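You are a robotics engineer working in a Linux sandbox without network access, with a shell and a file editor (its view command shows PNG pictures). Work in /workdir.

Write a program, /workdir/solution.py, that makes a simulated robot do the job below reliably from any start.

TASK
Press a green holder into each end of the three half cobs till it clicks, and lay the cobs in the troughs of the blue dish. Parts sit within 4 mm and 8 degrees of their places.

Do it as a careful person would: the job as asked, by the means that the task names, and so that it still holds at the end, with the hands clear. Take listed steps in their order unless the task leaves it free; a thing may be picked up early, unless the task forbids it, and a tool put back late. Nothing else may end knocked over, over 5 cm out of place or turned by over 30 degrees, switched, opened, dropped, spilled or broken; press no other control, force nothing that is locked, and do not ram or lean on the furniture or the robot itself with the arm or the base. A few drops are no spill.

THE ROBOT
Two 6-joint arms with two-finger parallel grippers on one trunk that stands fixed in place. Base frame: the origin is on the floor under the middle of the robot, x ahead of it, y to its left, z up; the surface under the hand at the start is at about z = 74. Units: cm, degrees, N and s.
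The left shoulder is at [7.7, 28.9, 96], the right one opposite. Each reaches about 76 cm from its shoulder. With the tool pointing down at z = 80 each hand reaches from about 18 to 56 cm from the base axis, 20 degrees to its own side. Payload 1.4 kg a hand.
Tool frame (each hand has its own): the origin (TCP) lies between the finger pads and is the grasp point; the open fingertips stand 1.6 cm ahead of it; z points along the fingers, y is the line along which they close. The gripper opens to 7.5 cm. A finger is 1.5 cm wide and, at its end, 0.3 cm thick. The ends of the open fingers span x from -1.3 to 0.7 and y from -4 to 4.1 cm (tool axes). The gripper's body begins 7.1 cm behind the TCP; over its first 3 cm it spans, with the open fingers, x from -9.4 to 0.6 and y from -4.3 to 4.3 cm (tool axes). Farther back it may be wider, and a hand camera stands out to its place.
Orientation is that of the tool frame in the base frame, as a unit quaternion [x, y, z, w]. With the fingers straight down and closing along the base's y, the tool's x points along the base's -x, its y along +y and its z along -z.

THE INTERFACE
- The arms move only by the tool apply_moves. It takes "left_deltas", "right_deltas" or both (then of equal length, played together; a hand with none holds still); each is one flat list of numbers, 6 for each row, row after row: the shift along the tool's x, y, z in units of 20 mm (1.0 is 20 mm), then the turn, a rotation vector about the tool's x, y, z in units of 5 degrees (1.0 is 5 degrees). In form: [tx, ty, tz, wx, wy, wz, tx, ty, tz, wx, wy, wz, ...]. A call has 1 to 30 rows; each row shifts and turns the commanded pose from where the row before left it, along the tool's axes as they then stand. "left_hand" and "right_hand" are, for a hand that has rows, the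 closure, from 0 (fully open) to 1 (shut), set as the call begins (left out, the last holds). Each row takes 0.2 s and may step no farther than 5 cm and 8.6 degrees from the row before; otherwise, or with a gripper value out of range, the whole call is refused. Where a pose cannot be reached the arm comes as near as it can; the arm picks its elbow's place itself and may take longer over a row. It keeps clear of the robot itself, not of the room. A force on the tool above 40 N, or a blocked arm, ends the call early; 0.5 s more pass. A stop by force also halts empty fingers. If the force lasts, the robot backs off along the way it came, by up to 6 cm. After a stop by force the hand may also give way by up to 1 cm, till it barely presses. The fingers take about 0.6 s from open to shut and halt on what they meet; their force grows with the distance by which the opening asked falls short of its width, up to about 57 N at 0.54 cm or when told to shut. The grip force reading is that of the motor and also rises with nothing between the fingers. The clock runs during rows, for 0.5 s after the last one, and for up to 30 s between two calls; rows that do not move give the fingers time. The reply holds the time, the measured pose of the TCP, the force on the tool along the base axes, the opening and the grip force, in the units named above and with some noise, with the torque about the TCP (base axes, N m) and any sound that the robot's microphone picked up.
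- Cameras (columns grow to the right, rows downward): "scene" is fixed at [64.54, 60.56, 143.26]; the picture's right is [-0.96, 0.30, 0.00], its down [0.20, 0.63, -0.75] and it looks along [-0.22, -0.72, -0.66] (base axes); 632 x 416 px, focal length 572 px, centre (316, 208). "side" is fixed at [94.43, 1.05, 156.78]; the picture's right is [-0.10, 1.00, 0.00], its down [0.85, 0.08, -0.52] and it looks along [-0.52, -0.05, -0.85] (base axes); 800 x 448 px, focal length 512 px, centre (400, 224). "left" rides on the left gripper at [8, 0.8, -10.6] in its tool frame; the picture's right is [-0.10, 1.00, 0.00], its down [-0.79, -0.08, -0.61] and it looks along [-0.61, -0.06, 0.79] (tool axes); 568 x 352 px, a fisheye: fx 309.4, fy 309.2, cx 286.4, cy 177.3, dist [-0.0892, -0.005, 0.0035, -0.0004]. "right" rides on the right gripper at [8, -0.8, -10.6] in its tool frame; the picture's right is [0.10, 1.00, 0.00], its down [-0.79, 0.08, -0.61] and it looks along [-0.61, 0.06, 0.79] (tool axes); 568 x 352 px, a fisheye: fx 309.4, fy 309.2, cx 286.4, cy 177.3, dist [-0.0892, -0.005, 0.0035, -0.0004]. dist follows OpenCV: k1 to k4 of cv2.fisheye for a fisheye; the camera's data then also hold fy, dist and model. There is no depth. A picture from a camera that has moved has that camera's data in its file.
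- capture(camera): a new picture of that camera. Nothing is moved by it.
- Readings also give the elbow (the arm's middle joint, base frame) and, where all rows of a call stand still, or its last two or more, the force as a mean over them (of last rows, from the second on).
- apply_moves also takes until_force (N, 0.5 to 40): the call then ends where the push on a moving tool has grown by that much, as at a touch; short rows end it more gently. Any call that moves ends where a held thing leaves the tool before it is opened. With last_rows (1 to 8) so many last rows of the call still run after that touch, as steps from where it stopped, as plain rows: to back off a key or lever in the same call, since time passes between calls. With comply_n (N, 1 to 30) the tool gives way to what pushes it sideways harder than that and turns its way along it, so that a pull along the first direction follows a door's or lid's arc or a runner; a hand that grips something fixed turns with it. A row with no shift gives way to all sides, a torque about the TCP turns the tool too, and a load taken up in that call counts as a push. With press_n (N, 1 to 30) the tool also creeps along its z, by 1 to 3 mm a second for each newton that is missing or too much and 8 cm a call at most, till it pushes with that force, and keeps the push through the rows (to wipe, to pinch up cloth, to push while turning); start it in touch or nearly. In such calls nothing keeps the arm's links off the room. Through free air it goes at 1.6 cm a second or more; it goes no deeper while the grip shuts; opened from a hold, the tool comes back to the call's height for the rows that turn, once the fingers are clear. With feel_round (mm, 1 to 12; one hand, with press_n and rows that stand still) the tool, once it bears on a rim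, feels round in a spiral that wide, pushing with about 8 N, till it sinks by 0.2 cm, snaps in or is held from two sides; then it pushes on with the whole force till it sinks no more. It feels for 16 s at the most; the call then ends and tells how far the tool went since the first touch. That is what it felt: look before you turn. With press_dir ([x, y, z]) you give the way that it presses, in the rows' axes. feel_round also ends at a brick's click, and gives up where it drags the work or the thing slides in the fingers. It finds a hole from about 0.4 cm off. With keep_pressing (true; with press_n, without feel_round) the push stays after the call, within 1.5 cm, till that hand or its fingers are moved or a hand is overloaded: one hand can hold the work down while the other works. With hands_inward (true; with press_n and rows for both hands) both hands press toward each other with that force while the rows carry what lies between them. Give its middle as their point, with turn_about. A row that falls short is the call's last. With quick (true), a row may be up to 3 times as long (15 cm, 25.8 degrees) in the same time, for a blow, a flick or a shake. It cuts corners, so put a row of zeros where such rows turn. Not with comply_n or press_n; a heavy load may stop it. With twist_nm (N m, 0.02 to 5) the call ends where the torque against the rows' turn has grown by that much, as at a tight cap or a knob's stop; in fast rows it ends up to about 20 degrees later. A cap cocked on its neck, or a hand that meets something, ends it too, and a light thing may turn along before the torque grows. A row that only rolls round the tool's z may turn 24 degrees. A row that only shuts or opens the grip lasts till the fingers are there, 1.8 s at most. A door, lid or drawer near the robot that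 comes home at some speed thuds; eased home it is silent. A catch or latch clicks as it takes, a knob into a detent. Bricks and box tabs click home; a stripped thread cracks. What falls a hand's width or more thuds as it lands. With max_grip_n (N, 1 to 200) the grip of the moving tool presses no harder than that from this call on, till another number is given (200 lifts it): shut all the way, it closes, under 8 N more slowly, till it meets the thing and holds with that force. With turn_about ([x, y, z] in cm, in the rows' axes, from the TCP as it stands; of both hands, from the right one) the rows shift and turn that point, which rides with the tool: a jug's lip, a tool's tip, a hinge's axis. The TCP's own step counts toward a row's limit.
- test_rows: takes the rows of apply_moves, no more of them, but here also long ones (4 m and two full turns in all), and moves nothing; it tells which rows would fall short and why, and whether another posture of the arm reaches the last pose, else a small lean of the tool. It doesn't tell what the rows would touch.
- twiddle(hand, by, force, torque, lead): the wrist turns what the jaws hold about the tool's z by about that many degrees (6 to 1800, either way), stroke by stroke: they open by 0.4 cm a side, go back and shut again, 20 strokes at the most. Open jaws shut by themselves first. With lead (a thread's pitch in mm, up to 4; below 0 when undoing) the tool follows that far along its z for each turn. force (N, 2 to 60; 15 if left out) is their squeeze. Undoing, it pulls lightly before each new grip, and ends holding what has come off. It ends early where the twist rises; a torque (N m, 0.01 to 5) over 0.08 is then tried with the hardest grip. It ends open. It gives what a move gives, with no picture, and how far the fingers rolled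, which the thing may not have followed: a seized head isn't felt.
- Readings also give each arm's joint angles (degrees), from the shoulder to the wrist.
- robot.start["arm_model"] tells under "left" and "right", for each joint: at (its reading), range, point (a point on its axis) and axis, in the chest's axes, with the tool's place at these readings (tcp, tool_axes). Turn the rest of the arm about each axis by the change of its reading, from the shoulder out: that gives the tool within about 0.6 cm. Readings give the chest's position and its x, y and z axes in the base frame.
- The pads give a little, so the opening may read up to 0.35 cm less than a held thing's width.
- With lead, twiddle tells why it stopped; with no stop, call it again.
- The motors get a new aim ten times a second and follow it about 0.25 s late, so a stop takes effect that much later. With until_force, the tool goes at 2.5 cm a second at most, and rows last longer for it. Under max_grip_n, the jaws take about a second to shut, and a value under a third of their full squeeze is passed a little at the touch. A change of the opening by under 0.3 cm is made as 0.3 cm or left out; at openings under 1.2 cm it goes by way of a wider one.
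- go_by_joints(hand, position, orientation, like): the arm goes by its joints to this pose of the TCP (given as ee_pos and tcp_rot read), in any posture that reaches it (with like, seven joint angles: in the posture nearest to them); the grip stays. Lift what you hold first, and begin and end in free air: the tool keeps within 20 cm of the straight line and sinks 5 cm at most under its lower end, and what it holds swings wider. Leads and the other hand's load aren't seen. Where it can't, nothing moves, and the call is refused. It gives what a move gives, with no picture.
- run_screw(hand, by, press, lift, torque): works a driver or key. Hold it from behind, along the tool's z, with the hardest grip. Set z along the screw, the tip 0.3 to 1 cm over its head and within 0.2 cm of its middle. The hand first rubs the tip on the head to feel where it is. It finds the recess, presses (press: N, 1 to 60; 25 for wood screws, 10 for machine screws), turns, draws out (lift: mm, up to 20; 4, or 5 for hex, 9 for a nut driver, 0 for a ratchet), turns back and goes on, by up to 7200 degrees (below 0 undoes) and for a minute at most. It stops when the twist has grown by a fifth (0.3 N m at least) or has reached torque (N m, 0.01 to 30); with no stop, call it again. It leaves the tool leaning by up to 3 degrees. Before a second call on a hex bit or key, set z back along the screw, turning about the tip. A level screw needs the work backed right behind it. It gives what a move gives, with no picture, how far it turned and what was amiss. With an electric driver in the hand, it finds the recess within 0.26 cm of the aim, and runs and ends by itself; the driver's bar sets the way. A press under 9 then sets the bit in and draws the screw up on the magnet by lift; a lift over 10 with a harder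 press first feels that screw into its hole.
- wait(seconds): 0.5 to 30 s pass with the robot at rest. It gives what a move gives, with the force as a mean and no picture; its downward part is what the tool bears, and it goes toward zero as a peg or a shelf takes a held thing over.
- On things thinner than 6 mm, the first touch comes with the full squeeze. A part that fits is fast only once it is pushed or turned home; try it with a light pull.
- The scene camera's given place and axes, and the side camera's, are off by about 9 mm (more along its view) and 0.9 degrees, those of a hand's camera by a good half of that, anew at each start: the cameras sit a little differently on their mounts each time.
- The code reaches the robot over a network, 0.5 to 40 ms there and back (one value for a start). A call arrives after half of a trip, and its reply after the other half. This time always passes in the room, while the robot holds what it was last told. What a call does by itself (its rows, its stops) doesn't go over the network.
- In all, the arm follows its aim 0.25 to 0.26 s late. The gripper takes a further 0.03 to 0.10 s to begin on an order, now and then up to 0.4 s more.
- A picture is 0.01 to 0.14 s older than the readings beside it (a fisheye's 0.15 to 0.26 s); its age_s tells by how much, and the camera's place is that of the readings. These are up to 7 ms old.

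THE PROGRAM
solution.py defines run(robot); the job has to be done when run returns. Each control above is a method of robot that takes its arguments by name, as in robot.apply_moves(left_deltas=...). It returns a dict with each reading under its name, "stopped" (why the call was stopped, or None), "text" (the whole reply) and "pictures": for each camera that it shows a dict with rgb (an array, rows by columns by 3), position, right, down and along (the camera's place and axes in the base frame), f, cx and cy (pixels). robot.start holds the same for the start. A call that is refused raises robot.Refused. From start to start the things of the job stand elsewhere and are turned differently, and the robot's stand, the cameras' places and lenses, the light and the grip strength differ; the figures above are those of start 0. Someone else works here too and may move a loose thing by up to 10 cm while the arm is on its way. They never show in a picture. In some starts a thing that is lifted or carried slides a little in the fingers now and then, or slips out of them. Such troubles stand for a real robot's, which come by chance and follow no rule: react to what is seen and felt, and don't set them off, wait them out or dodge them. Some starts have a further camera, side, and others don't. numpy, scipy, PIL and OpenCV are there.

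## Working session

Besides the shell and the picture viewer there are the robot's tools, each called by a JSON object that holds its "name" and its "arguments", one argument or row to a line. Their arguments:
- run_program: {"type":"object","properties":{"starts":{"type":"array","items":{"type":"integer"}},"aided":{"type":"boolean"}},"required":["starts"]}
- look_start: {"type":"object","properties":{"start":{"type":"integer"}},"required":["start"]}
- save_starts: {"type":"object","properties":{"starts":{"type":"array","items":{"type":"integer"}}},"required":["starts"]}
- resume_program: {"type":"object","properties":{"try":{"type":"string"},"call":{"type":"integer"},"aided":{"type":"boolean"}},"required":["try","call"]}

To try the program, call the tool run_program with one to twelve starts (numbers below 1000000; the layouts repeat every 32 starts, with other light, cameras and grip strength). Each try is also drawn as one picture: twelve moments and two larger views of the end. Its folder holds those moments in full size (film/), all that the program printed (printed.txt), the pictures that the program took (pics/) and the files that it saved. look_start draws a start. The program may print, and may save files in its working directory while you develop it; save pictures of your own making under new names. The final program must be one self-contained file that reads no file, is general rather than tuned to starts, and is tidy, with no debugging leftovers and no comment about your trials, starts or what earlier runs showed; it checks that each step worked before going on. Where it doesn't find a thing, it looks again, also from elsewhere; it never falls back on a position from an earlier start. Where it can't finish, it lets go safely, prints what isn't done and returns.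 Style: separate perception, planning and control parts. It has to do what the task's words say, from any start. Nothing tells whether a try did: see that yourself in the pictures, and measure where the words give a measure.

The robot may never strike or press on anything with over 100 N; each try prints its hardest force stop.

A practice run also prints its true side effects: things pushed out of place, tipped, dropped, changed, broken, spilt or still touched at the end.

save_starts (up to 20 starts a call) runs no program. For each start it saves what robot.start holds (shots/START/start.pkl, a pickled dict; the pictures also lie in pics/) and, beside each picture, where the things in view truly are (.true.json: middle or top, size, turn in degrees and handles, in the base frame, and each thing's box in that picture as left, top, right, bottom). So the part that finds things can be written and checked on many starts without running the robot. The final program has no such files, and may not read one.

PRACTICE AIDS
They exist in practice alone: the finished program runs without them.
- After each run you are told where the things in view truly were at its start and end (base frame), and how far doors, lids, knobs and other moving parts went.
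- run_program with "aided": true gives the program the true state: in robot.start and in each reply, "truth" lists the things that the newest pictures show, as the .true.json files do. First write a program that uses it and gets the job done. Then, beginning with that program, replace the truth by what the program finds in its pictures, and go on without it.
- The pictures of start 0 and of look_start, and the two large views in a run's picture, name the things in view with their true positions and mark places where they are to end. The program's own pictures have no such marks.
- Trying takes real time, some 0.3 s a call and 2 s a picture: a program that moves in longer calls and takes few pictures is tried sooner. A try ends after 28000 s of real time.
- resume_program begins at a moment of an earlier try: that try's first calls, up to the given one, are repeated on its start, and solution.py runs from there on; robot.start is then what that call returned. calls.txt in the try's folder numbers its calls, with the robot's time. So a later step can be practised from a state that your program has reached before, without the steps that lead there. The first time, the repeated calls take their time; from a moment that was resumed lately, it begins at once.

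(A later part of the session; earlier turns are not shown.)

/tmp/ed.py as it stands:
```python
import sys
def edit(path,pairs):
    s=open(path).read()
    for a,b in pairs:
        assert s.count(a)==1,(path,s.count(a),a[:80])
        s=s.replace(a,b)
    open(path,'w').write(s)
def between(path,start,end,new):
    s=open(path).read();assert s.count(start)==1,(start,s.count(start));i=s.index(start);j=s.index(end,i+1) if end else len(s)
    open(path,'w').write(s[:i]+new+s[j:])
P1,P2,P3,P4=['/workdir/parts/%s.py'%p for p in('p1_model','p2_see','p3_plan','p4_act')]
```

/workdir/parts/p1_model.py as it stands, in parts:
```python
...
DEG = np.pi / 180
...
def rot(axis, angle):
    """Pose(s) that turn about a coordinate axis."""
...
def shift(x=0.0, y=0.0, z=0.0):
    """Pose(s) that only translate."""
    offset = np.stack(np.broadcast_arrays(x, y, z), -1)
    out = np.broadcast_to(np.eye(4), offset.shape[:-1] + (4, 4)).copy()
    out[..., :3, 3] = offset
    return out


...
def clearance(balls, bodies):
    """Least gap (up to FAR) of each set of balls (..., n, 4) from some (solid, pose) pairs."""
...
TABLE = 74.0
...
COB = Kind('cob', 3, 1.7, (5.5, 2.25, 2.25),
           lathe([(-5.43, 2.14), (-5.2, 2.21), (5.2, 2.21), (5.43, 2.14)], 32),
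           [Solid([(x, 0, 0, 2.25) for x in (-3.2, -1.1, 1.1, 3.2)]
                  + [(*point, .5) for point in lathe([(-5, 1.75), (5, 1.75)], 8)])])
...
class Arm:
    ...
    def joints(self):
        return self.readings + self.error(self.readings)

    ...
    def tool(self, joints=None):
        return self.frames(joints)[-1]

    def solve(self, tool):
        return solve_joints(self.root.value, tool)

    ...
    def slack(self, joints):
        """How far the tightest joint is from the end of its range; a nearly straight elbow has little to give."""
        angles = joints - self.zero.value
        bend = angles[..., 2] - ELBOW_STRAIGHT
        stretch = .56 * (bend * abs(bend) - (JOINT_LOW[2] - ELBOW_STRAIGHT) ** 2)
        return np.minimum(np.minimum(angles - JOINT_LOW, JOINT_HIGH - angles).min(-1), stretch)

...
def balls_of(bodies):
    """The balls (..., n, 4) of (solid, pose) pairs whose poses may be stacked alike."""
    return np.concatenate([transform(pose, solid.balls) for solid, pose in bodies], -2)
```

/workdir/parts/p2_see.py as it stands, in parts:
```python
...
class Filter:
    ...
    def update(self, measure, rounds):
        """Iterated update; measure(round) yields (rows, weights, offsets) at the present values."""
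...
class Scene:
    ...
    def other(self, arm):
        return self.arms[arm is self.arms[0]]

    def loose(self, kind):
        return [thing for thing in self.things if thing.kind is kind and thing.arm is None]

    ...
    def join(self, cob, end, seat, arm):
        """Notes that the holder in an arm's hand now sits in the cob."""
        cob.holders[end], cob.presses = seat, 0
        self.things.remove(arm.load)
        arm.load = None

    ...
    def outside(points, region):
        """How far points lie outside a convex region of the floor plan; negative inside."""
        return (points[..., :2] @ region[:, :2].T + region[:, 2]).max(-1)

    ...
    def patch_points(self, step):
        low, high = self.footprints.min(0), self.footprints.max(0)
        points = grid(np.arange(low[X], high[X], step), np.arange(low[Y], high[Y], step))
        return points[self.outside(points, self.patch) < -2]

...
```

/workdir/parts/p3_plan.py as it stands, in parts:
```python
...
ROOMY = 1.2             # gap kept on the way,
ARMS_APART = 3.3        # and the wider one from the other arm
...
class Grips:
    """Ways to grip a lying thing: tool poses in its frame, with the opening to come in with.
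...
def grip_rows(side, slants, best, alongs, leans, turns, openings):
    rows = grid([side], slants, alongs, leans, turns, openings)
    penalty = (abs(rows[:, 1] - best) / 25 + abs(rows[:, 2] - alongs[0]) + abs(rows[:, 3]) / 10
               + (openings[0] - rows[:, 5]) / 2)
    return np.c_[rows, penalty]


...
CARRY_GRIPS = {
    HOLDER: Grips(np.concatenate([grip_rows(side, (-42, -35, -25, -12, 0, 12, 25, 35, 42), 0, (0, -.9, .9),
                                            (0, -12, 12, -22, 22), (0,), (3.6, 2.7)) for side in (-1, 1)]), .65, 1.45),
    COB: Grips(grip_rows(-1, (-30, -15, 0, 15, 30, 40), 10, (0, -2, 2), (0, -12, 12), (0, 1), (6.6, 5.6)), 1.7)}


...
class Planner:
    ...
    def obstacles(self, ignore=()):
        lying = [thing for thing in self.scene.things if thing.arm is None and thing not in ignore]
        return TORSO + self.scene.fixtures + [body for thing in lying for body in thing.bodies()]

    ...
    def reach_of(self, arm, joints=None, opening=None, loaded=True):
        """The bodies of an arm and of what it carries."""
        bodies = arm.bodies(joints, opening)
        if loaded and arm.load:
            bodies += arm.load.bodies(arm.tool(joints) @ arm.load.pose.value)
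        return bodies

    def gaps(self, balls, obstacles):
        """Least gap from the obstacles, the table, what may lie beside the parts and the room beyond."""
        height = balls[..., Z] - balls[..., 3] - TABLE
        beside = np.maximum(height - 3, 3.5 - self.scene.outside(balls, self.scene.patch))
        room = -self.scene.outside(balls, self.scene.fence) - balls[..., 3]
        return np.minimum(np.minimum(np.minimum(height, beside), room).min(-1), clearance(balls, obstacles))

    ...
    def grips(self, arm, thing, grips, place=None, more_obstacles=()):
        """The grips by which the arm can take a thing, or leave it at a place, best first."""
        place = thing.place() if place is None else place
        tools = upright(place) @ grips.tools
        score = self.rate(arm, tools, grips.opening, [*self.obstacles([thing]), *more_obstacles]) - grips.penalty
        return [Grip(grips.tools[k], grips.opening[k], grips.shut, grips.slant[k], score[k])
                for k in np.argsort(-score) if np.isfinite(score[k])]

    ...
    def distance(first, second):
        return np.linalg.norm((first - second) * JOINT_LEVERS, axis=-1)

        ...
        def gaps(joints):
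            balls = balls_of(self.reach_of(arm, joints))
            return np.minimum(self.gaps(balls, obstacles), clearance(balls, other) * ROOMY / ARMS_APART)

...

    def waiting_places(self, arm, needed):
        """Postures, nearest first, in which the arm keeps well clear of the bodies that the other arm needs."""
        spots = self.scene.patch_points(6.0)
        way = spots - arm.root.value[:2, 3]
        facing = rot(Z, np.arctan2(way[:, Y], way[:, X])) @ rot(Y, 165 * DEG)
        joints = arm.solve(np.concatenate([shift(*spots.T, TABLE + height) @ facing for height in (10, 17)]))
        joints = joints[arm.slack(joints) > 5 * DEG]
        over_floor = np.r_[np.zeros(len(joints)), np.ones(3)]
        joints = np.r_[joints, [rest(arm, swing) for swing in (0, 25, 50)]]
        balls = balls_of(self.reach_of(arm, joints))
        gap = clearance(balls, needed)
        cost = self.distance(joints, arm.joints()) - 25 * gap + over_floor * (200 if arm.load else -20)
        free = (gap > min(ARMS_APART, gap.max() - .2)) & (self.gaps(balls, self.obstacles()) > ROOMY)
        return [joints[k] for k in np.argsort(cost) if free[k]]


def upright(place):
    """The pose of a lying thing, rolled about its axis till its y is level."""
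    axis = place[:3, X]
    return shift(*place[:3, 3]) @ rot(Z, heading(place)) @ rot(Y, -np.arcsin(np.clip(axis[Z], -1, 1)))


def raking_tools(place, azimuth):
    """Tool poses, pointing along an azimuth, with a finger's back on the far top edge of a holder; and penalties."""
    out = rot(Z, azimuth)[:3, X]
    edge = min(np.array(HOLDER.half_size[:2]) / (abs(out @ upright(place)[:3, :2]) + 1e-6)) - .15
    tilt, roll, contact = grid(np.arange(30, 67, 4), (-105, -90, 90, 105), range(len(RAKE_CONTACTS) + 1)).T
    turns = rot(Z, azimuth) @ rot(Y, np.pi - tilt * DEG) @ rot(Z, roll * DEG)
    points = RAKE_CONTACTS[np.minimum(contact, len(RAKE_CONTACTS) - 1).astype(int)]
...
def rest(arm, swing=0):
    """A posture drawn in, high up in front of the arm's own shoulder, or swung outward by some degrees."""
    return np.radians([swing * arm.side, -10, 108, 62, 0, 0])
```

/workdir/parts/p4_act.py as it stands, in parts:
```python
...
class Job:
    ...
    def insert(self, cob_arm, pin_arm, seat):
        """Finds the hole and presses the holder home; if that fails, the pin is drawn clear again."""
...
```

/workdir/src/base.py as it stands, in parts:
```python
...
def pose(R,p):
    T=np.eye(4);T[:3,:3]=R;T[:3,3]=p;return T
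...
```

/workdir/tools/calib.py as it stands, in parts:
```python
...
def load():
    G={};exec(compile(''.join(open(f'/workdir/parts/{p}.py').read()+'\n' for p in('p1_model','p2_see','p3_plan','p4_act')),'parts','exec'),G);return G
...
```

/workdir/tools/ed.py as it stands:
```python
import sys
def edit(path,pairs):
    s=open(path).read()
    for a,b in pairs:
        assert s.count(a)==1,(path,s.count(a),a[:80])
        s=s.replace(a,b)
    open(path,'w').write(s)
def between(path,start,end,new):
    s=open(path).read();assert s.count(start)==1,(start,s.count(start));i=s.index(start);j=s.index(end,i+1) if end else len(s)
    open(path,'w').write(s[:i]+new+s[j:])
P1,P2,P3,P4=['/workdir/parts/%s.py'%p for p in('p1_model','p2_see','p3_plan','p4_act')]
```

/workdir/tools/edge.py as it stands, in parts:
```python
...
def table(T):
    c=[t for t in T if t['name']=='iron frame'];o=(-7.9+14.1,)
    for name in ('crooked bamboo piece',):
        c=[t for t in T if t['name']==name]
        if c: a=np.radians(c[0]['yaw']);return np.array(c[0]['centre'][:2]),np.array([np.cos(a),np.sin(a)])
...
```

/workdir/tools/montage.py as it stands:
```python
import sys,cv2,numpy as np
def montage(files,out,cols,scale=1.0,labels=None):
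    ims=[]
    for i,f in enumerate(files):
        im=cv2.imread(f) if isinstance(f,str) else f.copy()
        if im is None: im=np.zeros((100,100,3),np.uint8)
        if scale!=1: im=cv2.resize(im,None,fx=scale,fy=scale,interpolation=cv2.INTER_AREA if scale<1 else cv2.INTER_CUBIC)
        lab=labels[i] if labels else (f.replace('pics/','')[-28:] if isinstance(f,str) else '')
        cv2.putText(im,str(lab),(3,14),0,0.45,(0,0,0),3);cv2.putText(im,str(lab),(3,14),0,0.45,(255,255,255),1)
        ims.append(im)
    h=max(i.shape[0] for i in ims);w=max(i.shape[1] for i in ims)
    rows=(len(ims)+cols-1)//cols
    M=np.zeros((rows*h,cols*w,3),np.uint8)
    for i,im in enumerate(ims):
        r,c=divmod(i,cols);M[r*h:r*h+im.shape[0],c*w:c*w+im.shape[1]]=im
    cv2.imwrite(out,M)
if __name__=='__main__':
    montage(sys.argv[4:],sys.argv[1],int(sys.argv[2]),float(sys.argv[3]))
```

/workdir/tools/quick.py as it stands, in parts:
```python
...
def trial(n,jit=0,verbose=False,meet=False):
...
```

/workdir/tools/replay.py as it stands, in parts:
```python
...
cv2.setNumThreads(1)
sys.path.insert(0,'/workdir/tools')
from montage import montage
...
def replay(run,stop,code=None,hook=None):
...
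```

```bash
cd /workdir && grep -n "^FAR" parts/*.py; sed -n '/^def clearance/,/^def /p' parts/p1_model.py; cat >> tools/edge.py <<'E'
for f in sorted(glob.glob('/workdir/runs/*/log.txt')):
    if f.split('/')[-2][:3]<sys.argv[1]: continue
    L=pickle.load(open(f.replace('log.txt','rec.pkl'),'rb'));tb=next(filter(None,(table(r[2].get('truth',[])) for r in L)),None)
    if tb is None: continue
    steps={int(l.split()[0]):' '.join(l.split()[2:4]) for l in open(f) if re.match(r'\d+ t\d+ ',l)};step='';last={};out=[]
    for n,r in enumerate(L):
        step=steps.get(n,step)
        if r[0]!='apply_moves': continue
        for a in ('left','right'):
            p=np.array(r[2][a+'_ee_pos']);w=r[2][a+'_opening'];k='c' if 4.3<w<4.52 and r[2][a+'_finger_force']>10 else 'h' if 1.6<w<1.8 and r[2][a+'_finger_force']>5 else ''
            e=(p[:2]-tb[0])@tb[1]+12
            if k and np.linalg.norm(p-last.get(a,p))>3 and (e<4 or p[2]>93): out.append('%s:%s%s e%.0f z%.0f'%(step[:4],a[0],k,e,p[2]-74))
            last[a]=p
    if out: print(f.split('/')[-2],*out,sep=' | ')
E
python3 tools/edge.py 027 12 | tail -n +7 | cut -c1-250; cat tools/mock.py | head -60
```

```text
parts/p1_model.py:94:FAR = 4.0
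def clearance(balls, bodies):
    """Least gap (up to FAR) of each set of balls (..., n, 4) from some (solid, pose) pairs."""
    flat = balls.reshape(-1, 4)
    gaps = np.full(len(flat), FAR)
    for solid, pose in bodies:
        local = (flat[:, :3] - pose[:3, 3]) @ pose[:3, :3]
        out = np.maximum(local - solid.high, solid.low - local)
        near = np.flatnonzero(np.maximum(np.maximum(out[:, 0], out[:, 1]), out[:, 2]) - flat[:, 3] < gaps)
        exact = (local[near] @ FACES.T - solid.bounds).max(1) - flat[near, 3]
        gaps[near] = np.minimum(gaps[near], exact)
    return gaps.reshape(balls.shape[:-1]).min(-1)


def hidden(eye, points, bodies, margin):
027_start111 | take:rc e23 z27 | pres:lh e-6 z8 | pres:lh e4 z6
027_start207 | pres:lh e-1 z12 | take:rc e23 z27
027_start64 | pres:lh e-3 z8 | pres:lh e2 z7 | take:rc e24 z27 | pres:lh e-1 z8 | take:lc e-19 z26 | pres:rh e-5 z12
027_start65 | take:rc e29 z27 | pres:lh e2 z11 | take:rc e29 z27 | pres:lh e-2 z11
027_start66 | pres:lh e2 z21 | take:rc e30 z27 | pres:lh e4 z15 | take:lc e-20 z27
027_start67 | pres:lh e3 z6 | take:rc e28 z27 | pres:lh e-6 z13
027_start68 | take:rc e30 z27 | take:rc e30 z27 | pres:lh e-1 z8
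027_start69 | take:rc e28 z27 | take:lh e4 z5 | pres:lh e-2 z8 | take:rc e28 z27
027_start70 | pres:lh e-7 z7 | take:rc e23 z26 | take:rc e29 z26 | pres:lh e-8 z10
027_start71 | take:rc e28 z27 | pres:lh e4 z10 | take:rc e28 z27 | pres:lh e-1 z10 | pres:rh e3 z6
028_start72 | take:rc e29 z27 | pres:lh e2 z11 | take:rc e28 z27 | pres:lh e-3 z9 | take:lc e-15 z27
028_start73 | take:rc e29 z27 | take:rc e29 z27 | pres:lh e-0 z11 | take:rc e29 z27 | pres:lh e-4 z11
028_start74 | pres:lh e-4 z9 | take:rc e29 z27
028_start75 | pres:lh e-0 z10
028_start76 | take:rc e28 z27 | take:rc e35 z27 | pres:lh e-3 z10 | pres:rh e1 z10
028_start77 | pres:rh e17 z27 | pres:rh e17 z27 | pres:rh e17 z27 | pres:rh e17 z27 | pres:rh e17 z27 | pres:rh e17 z27
028_start78 | pres:rh e5 z27 | pres:rh e5 z26 | pres:rh e5 z27 | pres:rh e3 z16 | pres:rh e5 z27 | pres:rh e5 z27 | pres:rh e5 z27
028_start80 | take:rc e28 z26 | take:rc e34 z27 | take:lc e-14 z27
028_start81 | take:rc e27 z26 | pres:lh e-7 z9
028_start82 | pres:rh e13 z27 | pres:rh e2 z18 | pres:rh e13 z27 | pres:rh e13 z27 | pres:rh e1 z18 | pres:rh e13 z26
028_start83 | pres:lh e-6 z8 | take:rc e29 z27 | pres:lh e-2 z10
028_start84 | take:lc e4 z10
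"""Rough stand-in for the simulator: finds coding errors and planning dead ends."""
import os
os.environ['OMP_NUM_THREADS']=os.environ['OPENBLAS_NUM_THREADS']='1'
from lib import *
load(('p4_act',),globals());import lib;[globals().pop(k,0) for k in()]
load(('p1_model','p2_see','p3_plan','p4_act'),globals());cv2.setNumThreads(1)
from truth import things as truth_things
KIND={'corn dish':DISH,'half corn cob':COB,'corn holder':HOLDER}
class Refused(Exception): pass
def dense(P,n=4):
    h=ConvexHull(P+np.random.default_rng(0).normal(size=P.shape)*1e-6);e={tuple(sorted((s[i],s[(i+1)%3]))) for s in h.simplices for i in range(3)};e=np.array([x for x in e if np.linalg.norm(P[x[0]]-P[x[1]])>3] or [(0,0)])
    return np.r_[P,np.concatenate([P[e[:,0]]*t+P[e[:,1]]*(1-t) for t in np.arange(1,n)/n])]
DENSE={k:dense(k.outline) for k in(DISH,COB,HOLDER)};SPH=FACES[:26]
class Mock:
    Refused=Refused
    def __init__(s,n,trouble=0):
        r=s.r=np.random.default_rng(n);s.trouble=trouble;st=pickle.load(open(f'/workdir/shots/{n%32}/start.pkl','rb'));tr=truth_things(n%32);s.st=st;s.arms={};s.aim={};s.fr={};s.mount={};s.cam={}
        for name,side in(('left',1),('right',-1)):
            U=lambda v:Unknown(v,0)
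            a=s.arms[name]=Arm(name,U(shift(6,30*side,96)@from_step(r.normal(size=6)*ROOT_SPREAD*.6)),U(r.normal(size=6)*ZERO_SPREAD*.8),U(np.zeros(6)))
            a.readings=s.aim[name]=solve_joints(a.nominal_root,read_pose(st,a));s.fr[name]=np.zeros(6);a.bend=np.zeros(6)
            s.mount[name]=inverse(read_pose(st,a))@camera_pose(st['pictures'][name]);s.cam[name]=s.mount[name]@from_step(r.normal(size=6)*MOUNT_SPREAD*.7)
        for c in st['pictures']:
            if c not in s.cam: s.cam[c]=camera_pose(st['pictures'][c])@from_step(r.normal(size=6)*STAND_SPREAD*.7)
        s.things=[]
        for t in tr:
            if t['name'] in KIND:
                k=KIND[t['name']];T=shift(*t['centre'][:2],TABLE+k.half_size[2])@rot(Z,(t['yaw']+180*(k is HOLDER))*DEG);s.things.append(Thing(k,Unknown(T@shift(-1.1) if k is HOLDER else T,0)))
        assert len(s.things)==10,len(s.things)
        s.dish=[t for t in s.things if t.kind is DISH][0];D=s.dish.place()[:2,3]
        L=[t for t in tr if t['name']=='leaflet' and np.linalg.norm(t['centre'][:2]-D)<35]
        s.leaf=shift(*L[0]['centre'][:2],74)@rot(Z,L[0]['yaw']*DEG)@shift(y=-9.65) if L else shift(z=-1.05)@s.dish.place()@shift(y=13.5)
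        s.leaf=s.leaf@rot(X,-30*DEG);s.ink=np.c_[r.uniform(-19,19,150),np.zeros(150),r.uniform(2,28,150)]
        s.calls=s.pics=s.t=0;s.gap={};s.snap=r.uniform(12,24);s.depth=0;s.notes=[];s.start=s.reply();s.start['pictures']={c:s.render(c) for c in st['pictures']}
    def tool(s,a): return a.tool(a.joints()-a.bend)
    def place(s,t): return t.pose.value if t.arm is None else s.tool(t.arm)@t.pose.value
    def reply(s,text='',stopped=None):
        d=dict(stopped=stopped,text=text,time=s.t)
        for n,a in s.arms.items():
            T=link_frames(a.nominal_root,a.readings)[-1];d[n+'_ee_pos']=T[:3,3];d[n+'_tcp_rot']=Rotation.from_matrix(T[:3,:3]).as_quat();d[n+'_opening']=a.opening
        return d
    def render(s,c):
        data=dict(s.st['pictures'][c]);h,w=data['rgb'].shape[:2];data['rgb']=np.full((8,8,3),100);p=Picture(c,data)
        if c in s.arms:
            a=s.arms[c];p.pose=s.tool(a)@s.cam[c];N=link_frames(a.nominal_root,a.readings)[-1]@s.mount[c]
            data.update(position=N[:3,3],right=N[:3,0],down=N[:3,1],along=N[:3,2])
        else: p.pose=s.cam[c]
        im=np.full((h*2,w*2,3),(170,165,160),np.uint8);items=[(300,transform(s.leaf,x+grid((-1,1),[0],(-.6,.6))),(60,60,60)) for x in s.ink]
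        for t in s.things:
            for k,l in t.parts():
                T=s.place(t)@l;d=np.linalg.norm(T[:3,3]-p.pose[:3,3])
                items.append((250 if k is DISH else d,transform(T,DENSE[k]*(1-(k is HOLDER)*.63*d/p.focal[0]/np.array([1.75,.87,.87]))),{DISH:(40,70,130),COB:(200,160,40),HOLDER:(25,90,35)}[k]))
                if k is COB:
                    for e in(-1,1):
                        M=T@mouth(e)
                        if (M[:3,3]-p.pose[:3,3])@M[:3,0]>0: items+=[(d-.001,transform(M,lathe([(0,1.35)],16)),(190,175,130)),(d-.002,transform(M,lathe([(0,.2)],12)),(30,25,10))]
                if k is HOLDER and not l[:3,3].any(): items.append((np.linalg.norm(T[:3,:3]@[3,0,0]+T[:3,3]-p.pose[:3,3])+.1,transform(T,lathe([(1.75,.12),(4,.12)],6)),(90,90,90)))
        for n,a in s.arms.items():
            B=a.bodies(a.joints()-a.bend)
            if n==c:
```

```bash
cd /workdir && cat tools/quick.py; cat > /tmp/reach.py <<'E'
import sys; sys.path.insert(0,'/workdir/tools')
from replay import *
import io,contextlib
with contextlib.redirect_stdout(io.StringIO()): job,r,G=replay('028_start84',43)
globals().update({k:v for k,v in G.items() if not k.startswith('__')});sc=job.scene;pl=job.planner;arm=sc.arms[0]
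cob=sc.loose(COB)[0];sc.things=[cob];sc.fixtures=[];sc.patch=sc.fence=np.array([[0,0,-100.]])
def reach(grips):
    out=[]
    for h in range(0,180,15):
        best=0
        for rr in np.arange(52,72,1.):
            cob.pose.value=shift(6+rr,30,76.25)@rot(Z,h*DEG)
            if pl.grips(arm,cob,grips): best=rr
        out.append(int(best))
    return out
print('now',reach(CARRY_GRIPS[COB]),len(CARRY_GRIPS[COB].rows))
for leans,alongs,slants in (((0,-12,12,-24,24),(0,-2,2),(-30,-15,0,15,30,40)),((0,-12,12,-24,24,-34,34),(0,-2,2),(-30,-15,0,15,30,40)),((0,-14,14,-27,27,-38,38),(0,-2,2,-3.5,3.5),(-45,-30,-15,0,15,30,45))):
    g=Grips(grip_rows(-1,slants,10,alongs,leans,(0,1),(6.6,5.6)),1.7);print(leans,reach(g),len(g.rows))
E
export OMP_NUM_THREADS=1 OPENBLAS_NUM_THREADS=1; timeout 500 python3 /tmp/reach.py
```

```text
"""Planning only: perfect perception and control.  quick.py N.. [-v] [-m (real meetings)] [-jK (jitter seed)]"""
import os
os.environ['OMP_NUM_THREADS']=os.environ['OPENBLAS_NUM_THREADS']='1'
from lib import *
load(('p1_model','p2_see','p3_plan','p4_act'),globals());cv2.setNumThreads(1)
from truth import things as truth_things
KIND={'corn dish':DISH,'half corn cob':COB,'corn holder':HOLDER}
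f=lambda t:'%s%s%s@%.0f'%(t.kind.name[0],len(t.holders) or '',t.place()[:2,3].round(1),heading(t.place())/DEG)
def build(n,jit=0):
    st=pickle.load(open(f'/workdir/shots/{n%32}/start.pkl','rb'));job=Job(type('R',(),dict(start=st))());sc=job.scene;tr=truth_things(n%32);r=job.r=np.random.default_rng(n+100*jit)
    J=shift(*r.normal(size=2)*.5) if jit else np.eye(4)
    for k in(DISH,COB,HOLDER):
        for t in tr:
            if KIND.get(t['name']) is k:
                T=J@shift(*t['centre'][:2],TABLE+k.half_size[2])@rot(Z,(t['yaw']+180*(k is HOLDER))*DEG);th=sc.lacks(k)[0];sc.missing.remove(th);sc.things.append(th);sc.put(th,T@shift(-1.1) if k is HOLDER else T)
    assert not sc.missing
    if jit:
        for a in sc.arms: a.zero.value=r.normal(size=6)*ZERO_SPREAD
    D=sc.dish.place()[:2,3];L=[t for t in tr if t['name']=='leaflet' and np.linalg.norm(t['centre'][:2]-D)<35]
    sc.map_patch();sc.wall_off(J@shift(*L[0]['centre'][:2],74)@rot(Z,L[0]['yaw']*DEG)@shift(y=-9.65) if L else sc.dish_ahead()@shift(y=13.5))
    for a in sc.arms: a.readings=rest(a)-a.error(rest(a));job.driver.take_over(a,a.readings)
    job.surveyed=True;return job
def trial(n,jit=0,verbose=False,meet=False):
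    import io,contextlib,traceback
    job=build(n,jit);sc,dr,r=job.scene,job.driver,job.r;log=[];t0=time.time()
    def play(corners,pace=0,**o):
        for a in corners:
            q=dr.goals[a]
            for _ in range(3): a.readings=q-a.error(a.readings)
            dr.aims[a]=a.readings
        for a in sc.arms:
            if a.name+'_hand' in o: a.opening=7.5*(1-o[a.name+'_hand'])
        return ''
    dr.play=play;job.check_lying=job.check_held=lambda *a:None;job.insert=lambda *a:True;dr.capture=sc.observe=lambda *a:None
    at=sc.attach
    def attach(t,a): a.opening=2*t.kind.half_size[1]-.08;at(t,a)
    sc.attach=attach
    def hunt():
        sc.things+=sc.missing;sc.missing=[]
    job.hunt=hunt
    drag=job.rake
    def d(h,*a):
        P=h.place()
        if not drag(h,*a): return False
        Q=h.place();s=r.uniform(.7,1.1);sc.put(h,shift(*(P+(Q-P)*s)[:3,3])@rot(Z,heading(P)+r.normal()*.2));log.append('dr')
        if verbose: print('rake',P[:2,3].round(1),f(h),'%.0fs'%(time.time()-t0))
        return True
    job.rake=d
    for h in sc.loose(HOLDER): h.pin_votes=3
    if not meet:
        def press(c,p): e=1 if -1 in c.load.holders else -1;sc.join(c.load,e,mouth(e)@SEATED,p);p.opening=3.2
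        job.press=press
    for name in('take','press','lay','set_aside','carry'):
        def wrap(fn,name):
            def g(*a,**k):
                log.append(name[:2]+''.join(x.name[0].upper() for x in a if isinstance(x,Arm))[:1]+''.join(x.kind.name[0] for x in a if isinstance(x,Thing)))
                if verbose: print(name,*[x.name if isinstance(x,Arm) else f(x) if isinstance(x,Thing) else 'slant%.0f sc%.1f'%(x.slant,x.score) if isinstance(x,Grip) else x[:2,3].round(1) if name=='carry' else '' for x in a],'%.0fs'%(time.time()-t0),flush=True)
                return fn(*a,**k)
            return g
        setattr(job,name,wrap(getattr(job,name),name))
    buf=io.StringIO()
    try:
        with contextlib.redirect_stdout(sys.stdout if verbose else buf): job.run()
    except Exception: traceback.print_exc()
    good=sum(sc.is_done(c) for c in sc.loose(COB))==3;T=[l.replace('Trouble: ','') for l in buf.getvalue().split('\n') if l.startswith('Tr')]
    print(n,'OK' if good else 'FAIL','%.0fs'%(time.time()-t0),{k:sum(l.startswith(k) and l.endswith(e) for l in log) for k,e in(('dr',''),('ca',''),('se',''))},'cobs',*[l[2] for l in log if l[:2]=='ta' and l[-1]=='c'],{x:T.count(x) for x in T},flush=True)
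    if not good: print('    ',*map(f,sc.things),flush=True)
    return job
if __name__=='__main__':
    jit=[int(a[2:]) for a in sys.argv if a[:2]=='-j']
    for n in [int(a) for a in sys.argv[1:] if a.isdigit()]: trial(n,*jit[:1],verbose='-v' in sys.argv,meet='-m' in sys.argv)
now [65, 66, 66, 64, 62, 57, 55, 58, 61, 64, 66, 66] 216
(0, -12, 12, -24, 24) [65, 67, 68, 68, 66, 63, 61, 63, 66, 68, 68, 67] 360
(0, -12, 12, -24, 24, -34, 34) [65, 68, 70, 71, 69, 67, 65, 67, 70, 71, 70, 68] 504
(0, -14, 14, -27, 27, -38, 38) [69, 71, 71, 71, 71, 69, 67, 69, 71, 71, 71, 71] 980
```

```bash
cd /workdir && python3 - <<'E'
import sys; sys.path.insert(0,'/workdir/tools')
from ed import *
edit(P3,[("""    COB: Grips(grip_rows(-1, (-30, -15, 0, 15, 30, 40), 10, (0, -2, 2), (0, -12, 12), (0, 1), (6.6, 5.6)), 1.7)}
""","""    COB: Grips(np.concatenate([grip_rows(-1, (-30, -15, 0, 15, 30, 40), 10, (0, -2, 2), leans, (0, 1), openings)
                               for leans, openings in (((0, -12, 12), (6.6, 5.6)), ((-23, 23, -33, 33), (5.5,)))]), 1.9)}
""")])
edit('/workdir/tools/quick.py',[("""    buf=io.StringIO()
""","""    fo=dr.follow;W=[]
    def follow(a,c,o=None):
        if a.load:
            P=(a.tool(np.concatenate([np.linspace(p,q,8) for p,q in zip([a.joints(),*c],c)]))@a.load.pose.value)[:,:3,3];out=sc.outside(P,sc.patch).max()
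            if out>3 or P[:,2].max()>94: W.append('%s%s:%s%.0f/%.0f'%(log[-1][:3],a.name[0],a.load.kind.name[0],out,P[:,2].max()-74))
        return fo(a,c,o)
    dr.follow=follow
    buf=io.StringIO()
"""),("{x:T.count(x) for x in T},flush","{x:T.count(x) for x in T},*W,flush")])
E
export OMP_NUM_THREADS=1 OPENBLAS_NUM_THREADS=1; cd tools; (timeout 500 python3 quick.py 0 1 2 3 13 -m > /tmp/q1.txt & timeout 500 python3 quick.py 4 5 6 15 14 -m > /tmp/q2.txt; wait); cat /tmp/q1.txt /tmp/q2.txt
```

```text
0 OK 15s {'dr': 2, 'ca': 6, 'se': 0} cobs L R R L {} taLr:c2/26 prRr:c2/26 taLr:c2/26 prRr:c2/26
1 OK 13s {'dr': 1, 'ca': 2, 'se': 0} cobs R R L {} taLr:c13/26 prRr:c13/26 prRl:h7/10 taLr:c13/26 prRr:c13/26 prLr:h6/14
2 OK 21s {'dr': 2, 'ca': 6, 'se': 0} cobs L R R R {} taLr:c-1/26 prRr:c-1/26 taLr:c-1/26 prRr:c-1/26 taLr:c10/26 prRr:c10/26
3 OK 19s {'dr': 2, 'ca': 5, 'se': 0} cobs L L R R L {} taLr:c7/26 prRr:c7/26
13 OK 11s {'dr': 0, 'ca': 6, 'se': 0} cobs L L L {} prLr:h39/26 prLr:h39/26 prLr:h39/26 prLr:h39/26 prLr:h39/26 prLr:h39/29 prLr:h39/27 prLr:h39/26 prLr:h39/26 prLr:h39/26 prLr:h39/26 prLr:h39/27
4 OK 14s {'dr': 1, 'ca': 5, 'se': 0} cobs R R L {} taLr:c6/26 prRr:c6/26 taLr:c6/26 prRr:c6/26
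5 OK 12s {'dr': 1, 'ca': 6, 'se': 0} cobs L R R L {} taLr:c10/26 prRr:c10/26 taLr:c10/26 prRr:c10/26
6 OK 17s {'dr': 2, 'ca': 6, 'se': 0} cobs L R R R {} prRl:h4/12 taLr:c1/26 prRr:c1/26 taLr:c1/26 prRr:c1/26 prRl:h5/10
15 OK 31s {'dr': 3, 'ca': 7, 'se': 1} cobs R R L R {} prLr:h8/10
14 OK 10s {'dr': 0, 'ca': 6, 'se': 0} cobs L L L {} prLr:h39/26 prLr:h39/26 prLr:h39/26 prLr:h39/26 prLr:h39/26 prLr:h39/26 prLr:h39/26 prLr:h39/26
```

```bash
cd /workdir && python3 - <<'E'
import sys; sys.path.insert(0,'/workdir/tools')
from ed import *
between(P3,"    def waiting_places(self, arm, needed):","def upright(place):",'''    def waiting_places(self, arm, needed):
        """Postures, best first, in which the arm keeps well clear of the bodies that the other arm needs.

        An empty hand is rather drawn in; a load is kept low over the table and off its edge, in case it slips.
        """
        joints = np.array([rest(arm, swing) for swing in (0, 25, 50)])
        count = 4000 if arm.load else 400
        spots = self.scene.patch_points(1.0)
        spots = spots[self.random.integers(len(spots), size=count)]
        height, swerve, tilt, roll = self.random.uniform((6, -.7, 0, -2.2), (19, .7, 1.2, 2.2), (count, 4)).T
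        way = spots - arm.root.value[:2, 3]
        tools = (shift(*spots.T, TABLE + height) @ rot(Z, np.arctan2(way[:, Y], way[:, X]) + swerve)
                 @ rot(Y, np.pi - tilt) @ rot(Z, roll))
        joints = np.r_[joints, arm.solve(tools)]
        if arm.load:
            cost = np.r_[[500] * 3, 5 * height + 8 * np.maximum(self.scene.outside(spots, self.scene.patch), -9)]
        else:
            cost = np.r_[[-20] * 3, np.zeros(count)]
        able = arm.slack(joints) > 5 * DEG
        joints, cost = joints[able], cost[able]
        balls = balls_of(self.reach_of(arm, joints))
        gap = clearance(balls, needed)
        cost += self.distance(joints, arm.joints()) - 25 * gap
        free = (gap > min(ARMS_APART, gap.max() - .2)) & (self.gaps(balls, self.obstacles()) > ROOMY)
        return joints[[k for k in np.argsort(cost) if free[k]]]


''')
E
grep -n "def waiting_places" -A3 parts/p3_plan.py | head; grep -n "^def upright" parts/p3_plan.py
export OMP_NUM_THREADS=1 OPENBLAS_NUM_THREADS=1; cd tools; (timeout 500 python3 quick.py 0 1 2 3 13 -m > /tmp/q1.txt 2>&1 & timeout 500 python3 quick.py 4 5 6 15 14 -m > /tmp/q2.txt 2>&1; wait); cat /tmp/q1.txt /tmp/q2.txt
```

```text
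452:    def waiting_places(self, arm, needed):
453-        """Postures, best first, in which the arm keeps well clear of the bodies that the other arm needs.
454-
455-        An empty hand is rather drawn in; a load is kept low over the table and off its edge, in case it slips.
479:def upright(place):
0 OK 24s {'dr': 2, 'ca': 6, 'se': 0} cobs L R R L {} prRr:c-1/26 prLr:h10/12
1 OK 19s {'dr': 1, 'ca': 2, 'se': 0} cobs R R L {} prLr:h4/16 prLr:h8/10
2 OK 54s {'dr': 2, 'ca': 10, 'se': 4} cobs L R R R R {'no free way to the cob': 3} prRl:h10/12 prRl:h17/10
3 OK 44s {'dr': 2, 'ca': 6, 'se': 1} cobs L L R R L {'no free way for the right arm': 1} prRl:h3/27
13 OK 14s {'dr': 0, 'ca': 6, 'se': 0} cobs L L L {} prLr:h5/12 prLr:h5/19 prLr:h3/22 prLr:h10/13
4 OK 20s {'dr': 1, 'ca': 5, 'se': 0} cobs R R L {} prLr:h6/13
5 OK 14s {'dr': 1, 'ca': 6, 'se': 0} cobs L R R L {} prRl:h5/9
6 OK 40s {'dr': 2, 'ca': 6, 'se': 0} cobs L R R R {} prRl:h4/12 prRr:c0/37 prRl:h4/39 prRl:h7/21
15 OK 35s {'dr': 3, 'ca': 7, 'se': 1} cobs R R L R {} prRl:h3/11
14 OK 13s {'dr': 0, 'ca': 6, 'se': 0} cobs L L L {} prLr:h4/10 prLr:h39/26 prLr:h39/26
```

```bash
cd /workdir/tools && export OMP_NUM_THREADS=1 OPENBLAS_NUM_THREADS=1; cat > /tmp/w.py <<'E'
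import sys;sys.path.insert(0,'/workdir/tools')
import quick as q,numpy as np
np.set_printoptions(precision=0,suppress=True,linewidth=200)
R=q.Planner.route
def route(self,arm,goal):
    w=R(self,arm,goal);o=self.scene.other(arm)
    if w is None or (arm.load and arm.tool(w)[:,2,3].max()>95):
        g=lambda j:'%.1f/%.1f'%(self.gaps(q.balls_of(self.reach_of(arm,j)),self.obstacles()),q.clearance(q.balls_of(self.reach_of(arm,j)),self.reach_of(o)))
        print('NONE' if w is None else 'high',arm.name,arm.load and arm.load.kind.name,arm.tool()[:3,3],np.degrees(arm.joints()),g(arm.joints()),'->',arm.tool(goal)[:3,3],np.degrees(goal),g(goal),'other',o.tool()[:3,3],np.degrees(o.joints()),file=sys.stderr)
    return w
q.Planner.route=route
for n in sys.argv[1:]: q.trial(int(n),0,False,True)
E
(timeout 500 python3 /tmp/w.py 2 > /tmp/q1.txt 2>&1 & timeout 500 python3 /tmp/w.py 3 6 > /tmp/q2.txt 2>&1; wait); cat /tmp/q1.txt /tmp/q2.txt | cut -c1-220
```

```text
NONE left holder [ 44. -20.  81.] [-66.  74.  59.  -4. -46.  88.] 2.1/4.0 -> [39.  7. 84.] [-16.  28. 121.   1.  43. -33.] 4.0/3.8 other [52.  4. 81.] [ 26.  58.  69.  24. -24.  55.]
NONE right cob [52.  4. 81.] [ 26.  58.  69.  24. -24.  55.] 3.1/4.0 -> [ 41. -18.  81.] [ 12.  33. 102.  42.  -1.  61.] 3.3/-2.7 other [ 44. -20.  81.] [-66.  74.  59.  -4. -46.  88.]
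NONE right cob [52.  4. 81.] [ 26.  58.  69.  24. -24.  55.] 3.1/4.0 -> [ 40. -15.  81.] [19. 37. 94. 47.  0. 44.] 1.7/-0.4 other [ 44. -20.  81.] [-66.  74.  59.  -4. -46.  88.]
NONE left holder [ 44. -20.  81.] [-66.  74.  59.  -4. -46.  88.] 2.1/0.1 -> [41.  1. 81.] [-41.  46.  79.  49. -16. -70.] 2.9/4.0 other [ 49. -17.  84.] [ 13.  42.  78.  46. -12.  -7.]
NONE left holder [ 35. -16.  80.] [-58.  55.  67.  32.   1.   2.] 3.6/4.0 -> [58. -8. 80.] [-32.  65.  56.  10.  17.   7.] 1.3/0.2 other [ 51. -14.  85.] [ 20.  49.  64.  55.  -6. -33.]
NONE left holder [ 47. -18.  82.] [-62.  70.  61.  -9. -45.  42.] 2.0/4.0 -> [45.  8. 81.] [-12.  44. 102.   9.  51. -12.] 3.9/3.8 other [57.  1. 81.] [ 25.  55.  75.  10. -11.  60.]
NONE left holder [ 39. -16.  80.] [-67.  57.  80.   8. -31.  81.] 1.3/4.0 -> [43.  9. 81.] [-11.  43. 103.  13.  53. -14.] 3.3/3.8 other [55.  3. 80.] [ 26.  58.  69.  19. -13.  61.]
2 OK 47s {'dr': 2, 'ca': 10, 'se': 4} cobs L R R R R {'no free way to the cob': 3} prRl:h10/12 prRl:h17/10
NONE left holder [ 39. -21.  80.] [-53.  63.  54.  28.  22.  29.] 2.8/4.0 -> [48.  3. 81.] [-34.  54.  64.  48.   2.  31.] 2.5/-3.3 other [53.  0. 93.] [ 29.  39.  71.  34. -23. -54.]
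NONE left holder [ 39. -21.  80.] [-53.  63.  54.  28.  22.  29.] 2.8/4.0 -> [60.  8. 81.] [-27.  64.  51.  42.  -6.  63.] 2.5/-4.5 other [53.  0. 93.] [ 29.  39.  71.  34. -23. -54.]
NONE left holder [ 39. -21.  80.] [-53.  63.  54.  28.  22.  29.] 2.8/4.0 -> [51.  4. 80.] [-32.  49.  78.  35.   6.  78.] 1.6/-2.3 other [53.  0. 93.] [ 29.  39.  71.  34. -23. -54.]
NONE left holder [ 39. -21.  80.] [-53.  63.  54.  28.  22.  29.] 2.8/4.0 -> [56. 12. 80.] [-22.  54.  66.  38.   0.  40.] 3.6/-1.1 other [53.  0. 93.] [ 29.  39.  71.  34. -23. -54.]
NONE left holder [ 39. -21.  80.] [-53.  63.  54.  28.  22.  29.] 2.8/4.0 -> [49. -5. 83.] [-37.  61.  49.  48.   9.  12.] 1.7/-4.4 other [53.  0. 93.] [ 29.  39.  71.  34. -23. -54.]
NONE left holder [ 39. -21.  80.] [-53.  63.  54.  28.  22.  29.] 2.8/4.0 -> [48.  0. 80.] [-38.  47.  81.  36.   7.  96.] 1.5/-4.7 other [53.  0. 93.] [ 29.  39.  71.  34. -23. -54.]
NONE right cob [53.  0. 93.] [ 29.  39.  71.  34. -23. -54.] 3.5/4.0 -> [ 33. -15.  82.] [ 14.  42.  95.  65. -41. -51.] 3.3/-4.8 other [ 39. -21.  80.] [-53.  63.  54.  28.  22.  29.]
NONE left holder [ 39. -21.  80.] [-53.  63.  54.  28.  22.  29.] 2.8/4.0 -> [59. 16. 81.] [-19.  52.  73.  25. -19. -15.] 4.0/4.0 other [53.  0. 93.] [ 29.  39.  71.  34. -23. -54.]
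NONE left holder [ 39. -21.  80.] [-53.  63.  54.  28.  22.  29.] 2.8/4.0 -> [62. 12. 81.] [-8. 60. 65. 17. 33. -8.] 4.0/4.0 other [53.  0. 93.] [ 29.  39.  71.  34. -23. -54.]
NONE left holder [ 39. -21.  80.] [-53.  63.  54.  28.  22.  29.] 2.8/4.0 -> [59. 17. 81.] [-10.  51.  72.  28.   5. -29.] 4.0/4.0 other [53.  0. 93.] [ 29.  39.  71.  34. -23. -54.]
NONE left holder [ 39. -21.  80.] [-53.  63.  54.  28.  22.  29.] 2.8/4.0 -> [60. 14. 81.] [-8. 48. 89. -1. 35. 33.] 3.0/4.0 other [53.  0. 93.] [ 29.  39.  71.  34. -23. -54.]
NONE left holder [ 39. -21.  80.] [-53.  63.  54.  28.  22.  29.] 2.8/4.0 -> [60. 12. 83.] [-12.  51.  74.  18.  21.   3.] 4.0/4.0 other [53.  0. 93.] [ 29.  39.  71.  34. -23. -54.]
NONE left holder [ 39. -21.  80.] [-53.  63.  54.  28.  22.  29.] 2.8/4.0 -> [59. 18. 81.] [-12.  52.  71.  32.  -9. -43.] 4.0/4.0 other [53.  0. 93.] [ 29.  39.  71.  34. -23. -54.]
NONE right cob [53.  0. 93.] [ 29.  39.  71.  34. -23. -54.] 3.5/4.0 -> [ 33. -15.  82.] [ 14.  42.  95.  65. -41. -51.] 3.3/-4.8 other [ 39. -21.  80.] [-53.  63.  54.  28.  22.  29.]
NONE left holder [ 32. -13.  80.] [-59.  44.  86.  23.   0.   1.] 4.0/4.0 -> [49.  6. 80.] [-32.  37. 104.   1.  -9.   4.] 2.8/-2.7 other [53.  0. 93.] [ 29.  39.  71.  34. -23. -54.]
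NONE left holder [ 32. -13.  80.] [-59.  44.  86.  23.   0.   1.] 4.0/4.0 -> [51.  7. 80.] [-30.  40.  97.  12.   3.  56.] 2.7/-2.3 other [53.  0. 93.] [ 29.  39.  71.  34. -23. -54.]
NONE left holder [ 32. -13.  80.] [-59.  44.  86.  23.   0.   1.] 4.0/4.0 -> [49.  2. 81.] [-27.  43.  91.  13.  14. -15.] 2.6/-2.4 other [53.  0. 93.] [ 29.  39.  71.  34. -23. -54.]
NONE left holder [ 32. -13.  80.] [-59.  44.  86.  23.   0.   1.] 4.0/4.0 -> [54. 13. 81.] [-28.  47.  84.  24. -17.  41.] 3.5/-1.8 other [53.  0. 93.] [ 29.  39.  71.  34. -23. -54.]
NONE left holder [ 32. -13.  80.] [-59.  44.  86.  23.   0.   1.] 4.0/4.0 -> [45.  5. 82.] [-32.  44.  81.  40.  -4. -18.] 3.3/-2.8 other [53.  0. 93.] [ 29.  39.  71.  34. -23. -54.]
NONE left holder [ 32. -13.  80.] [-59.  44.  86.  23.   0.   1.] 4.0/4.0 -> [53.  8. 81.] [-30.  41.  95.   6. -10.  26.] 3.5/-2.8 other [53.  0. 93.] [ 29.  39.  71.  34. -23. -54.]
NONE right cob [53.  0. 93.] [ 29.  39.  71.  34. -23. -54.] 3.5/4.0 -> [37. -8. 82.] [ 20.  51.  79.  66. -48. -53.] 3.9/-0.3 other [ 32. -13.  80.] [-59.  44.  86.  23.   0.   1.]
high left holder [ 32. -13.  80.] [-59.  44.  86.  23.   0.   1.] 4.0/4.0 -> [62. 11. 80.] [-14.  57.  67.  17.  19.   8.] 4.0/4.0 other [53.  0. 93.] [ 29.  39.  71.  34. -23. -54.]
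3 OK 39s {'dr': 2, 'ca': 6, 'se': 1} cobs L L R R L {'no free way for the right arm': 1} prRl:h3/27
NONE left holder [ 39. -16.  80.] [-54.  60.  57.  36.   3.   5.] 2.9/4.0 -> [48. -5. 81.] [-42.  56.  62.  38.  -1.  25.] 2.7/-1.7 other [ 54. -11.  87.] [16. 55. 51. 68. -3. 90.]
NONE left holder [ 39. -16.  80.] [-54.  60.  57.  36.   3.   5.] 2.9/4.0 -> [47. -5. 82.] [-44.  58.  56.  45. -17. -16.] 3.0/-0.1 other [ 54. -11.  87.] [16. 55. 51. 68. -3. 90.]
high right cob [ 54. -11.  87.] [16. 55. 51. 68. -3. 90.] 4.0/4.0 -> [ 43. -24.  83.] [  2.  32.  98.  45. -27. -49.] 4.0/4.0 other [ 39. -11.  80.] [-51.  49.  78.  25.   2.  15.]
high left holder [ 37. -16.  80.] [-56.  56.  64.  33.   2.   4.] 3.3/4.0 -> [57.  2. 80.] [-34.  59.  63.  23. -21.   5.] 2.1/1.6 other [ 53. -11.  88.] [18. 38. 78. 42.  0. 77.]
NONE left holder [ 31. -20.  80.] [-64.  58.  61.  34.  -2.  -3.] 2.1/4.0 -> [54.  8. 80.] [-21.  58.  59.  45.   1. -34.] 3.5/4.0 other [ 49. -18.  87.] [  9.  26. 104.  27.  -3.  72.]
NONE left holder [ 31. -20.  80.] [-64.  58.  61.  34.  -2.  -3.] 2.1/4.0 -> [54.  4. 81.] [-26.  61.  51.  47.   1. -22.] 2.3/4.0 other [ 49. -18.  87.] [  9.  26. 104.  27.  -3.  72.]
high left holder [ 31. -20.  80.] [-64.  58.  61.  34.  -2.  -3.] 2.1/4.0 -> [58. -2. 81.] [-23.  60.  66.   9.  30.   2.] 1.3/4.0 other [ 49. -18.  87.] [  9.  26. 104.  27.  -3.  72.]
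6 OK 34s {'dr': 2, 'ca': 6, 'se': 0} cobs L R R R {} prRl:h4/12 prRr:c0/37 prRl:h4/39 prRl:h7/21
```

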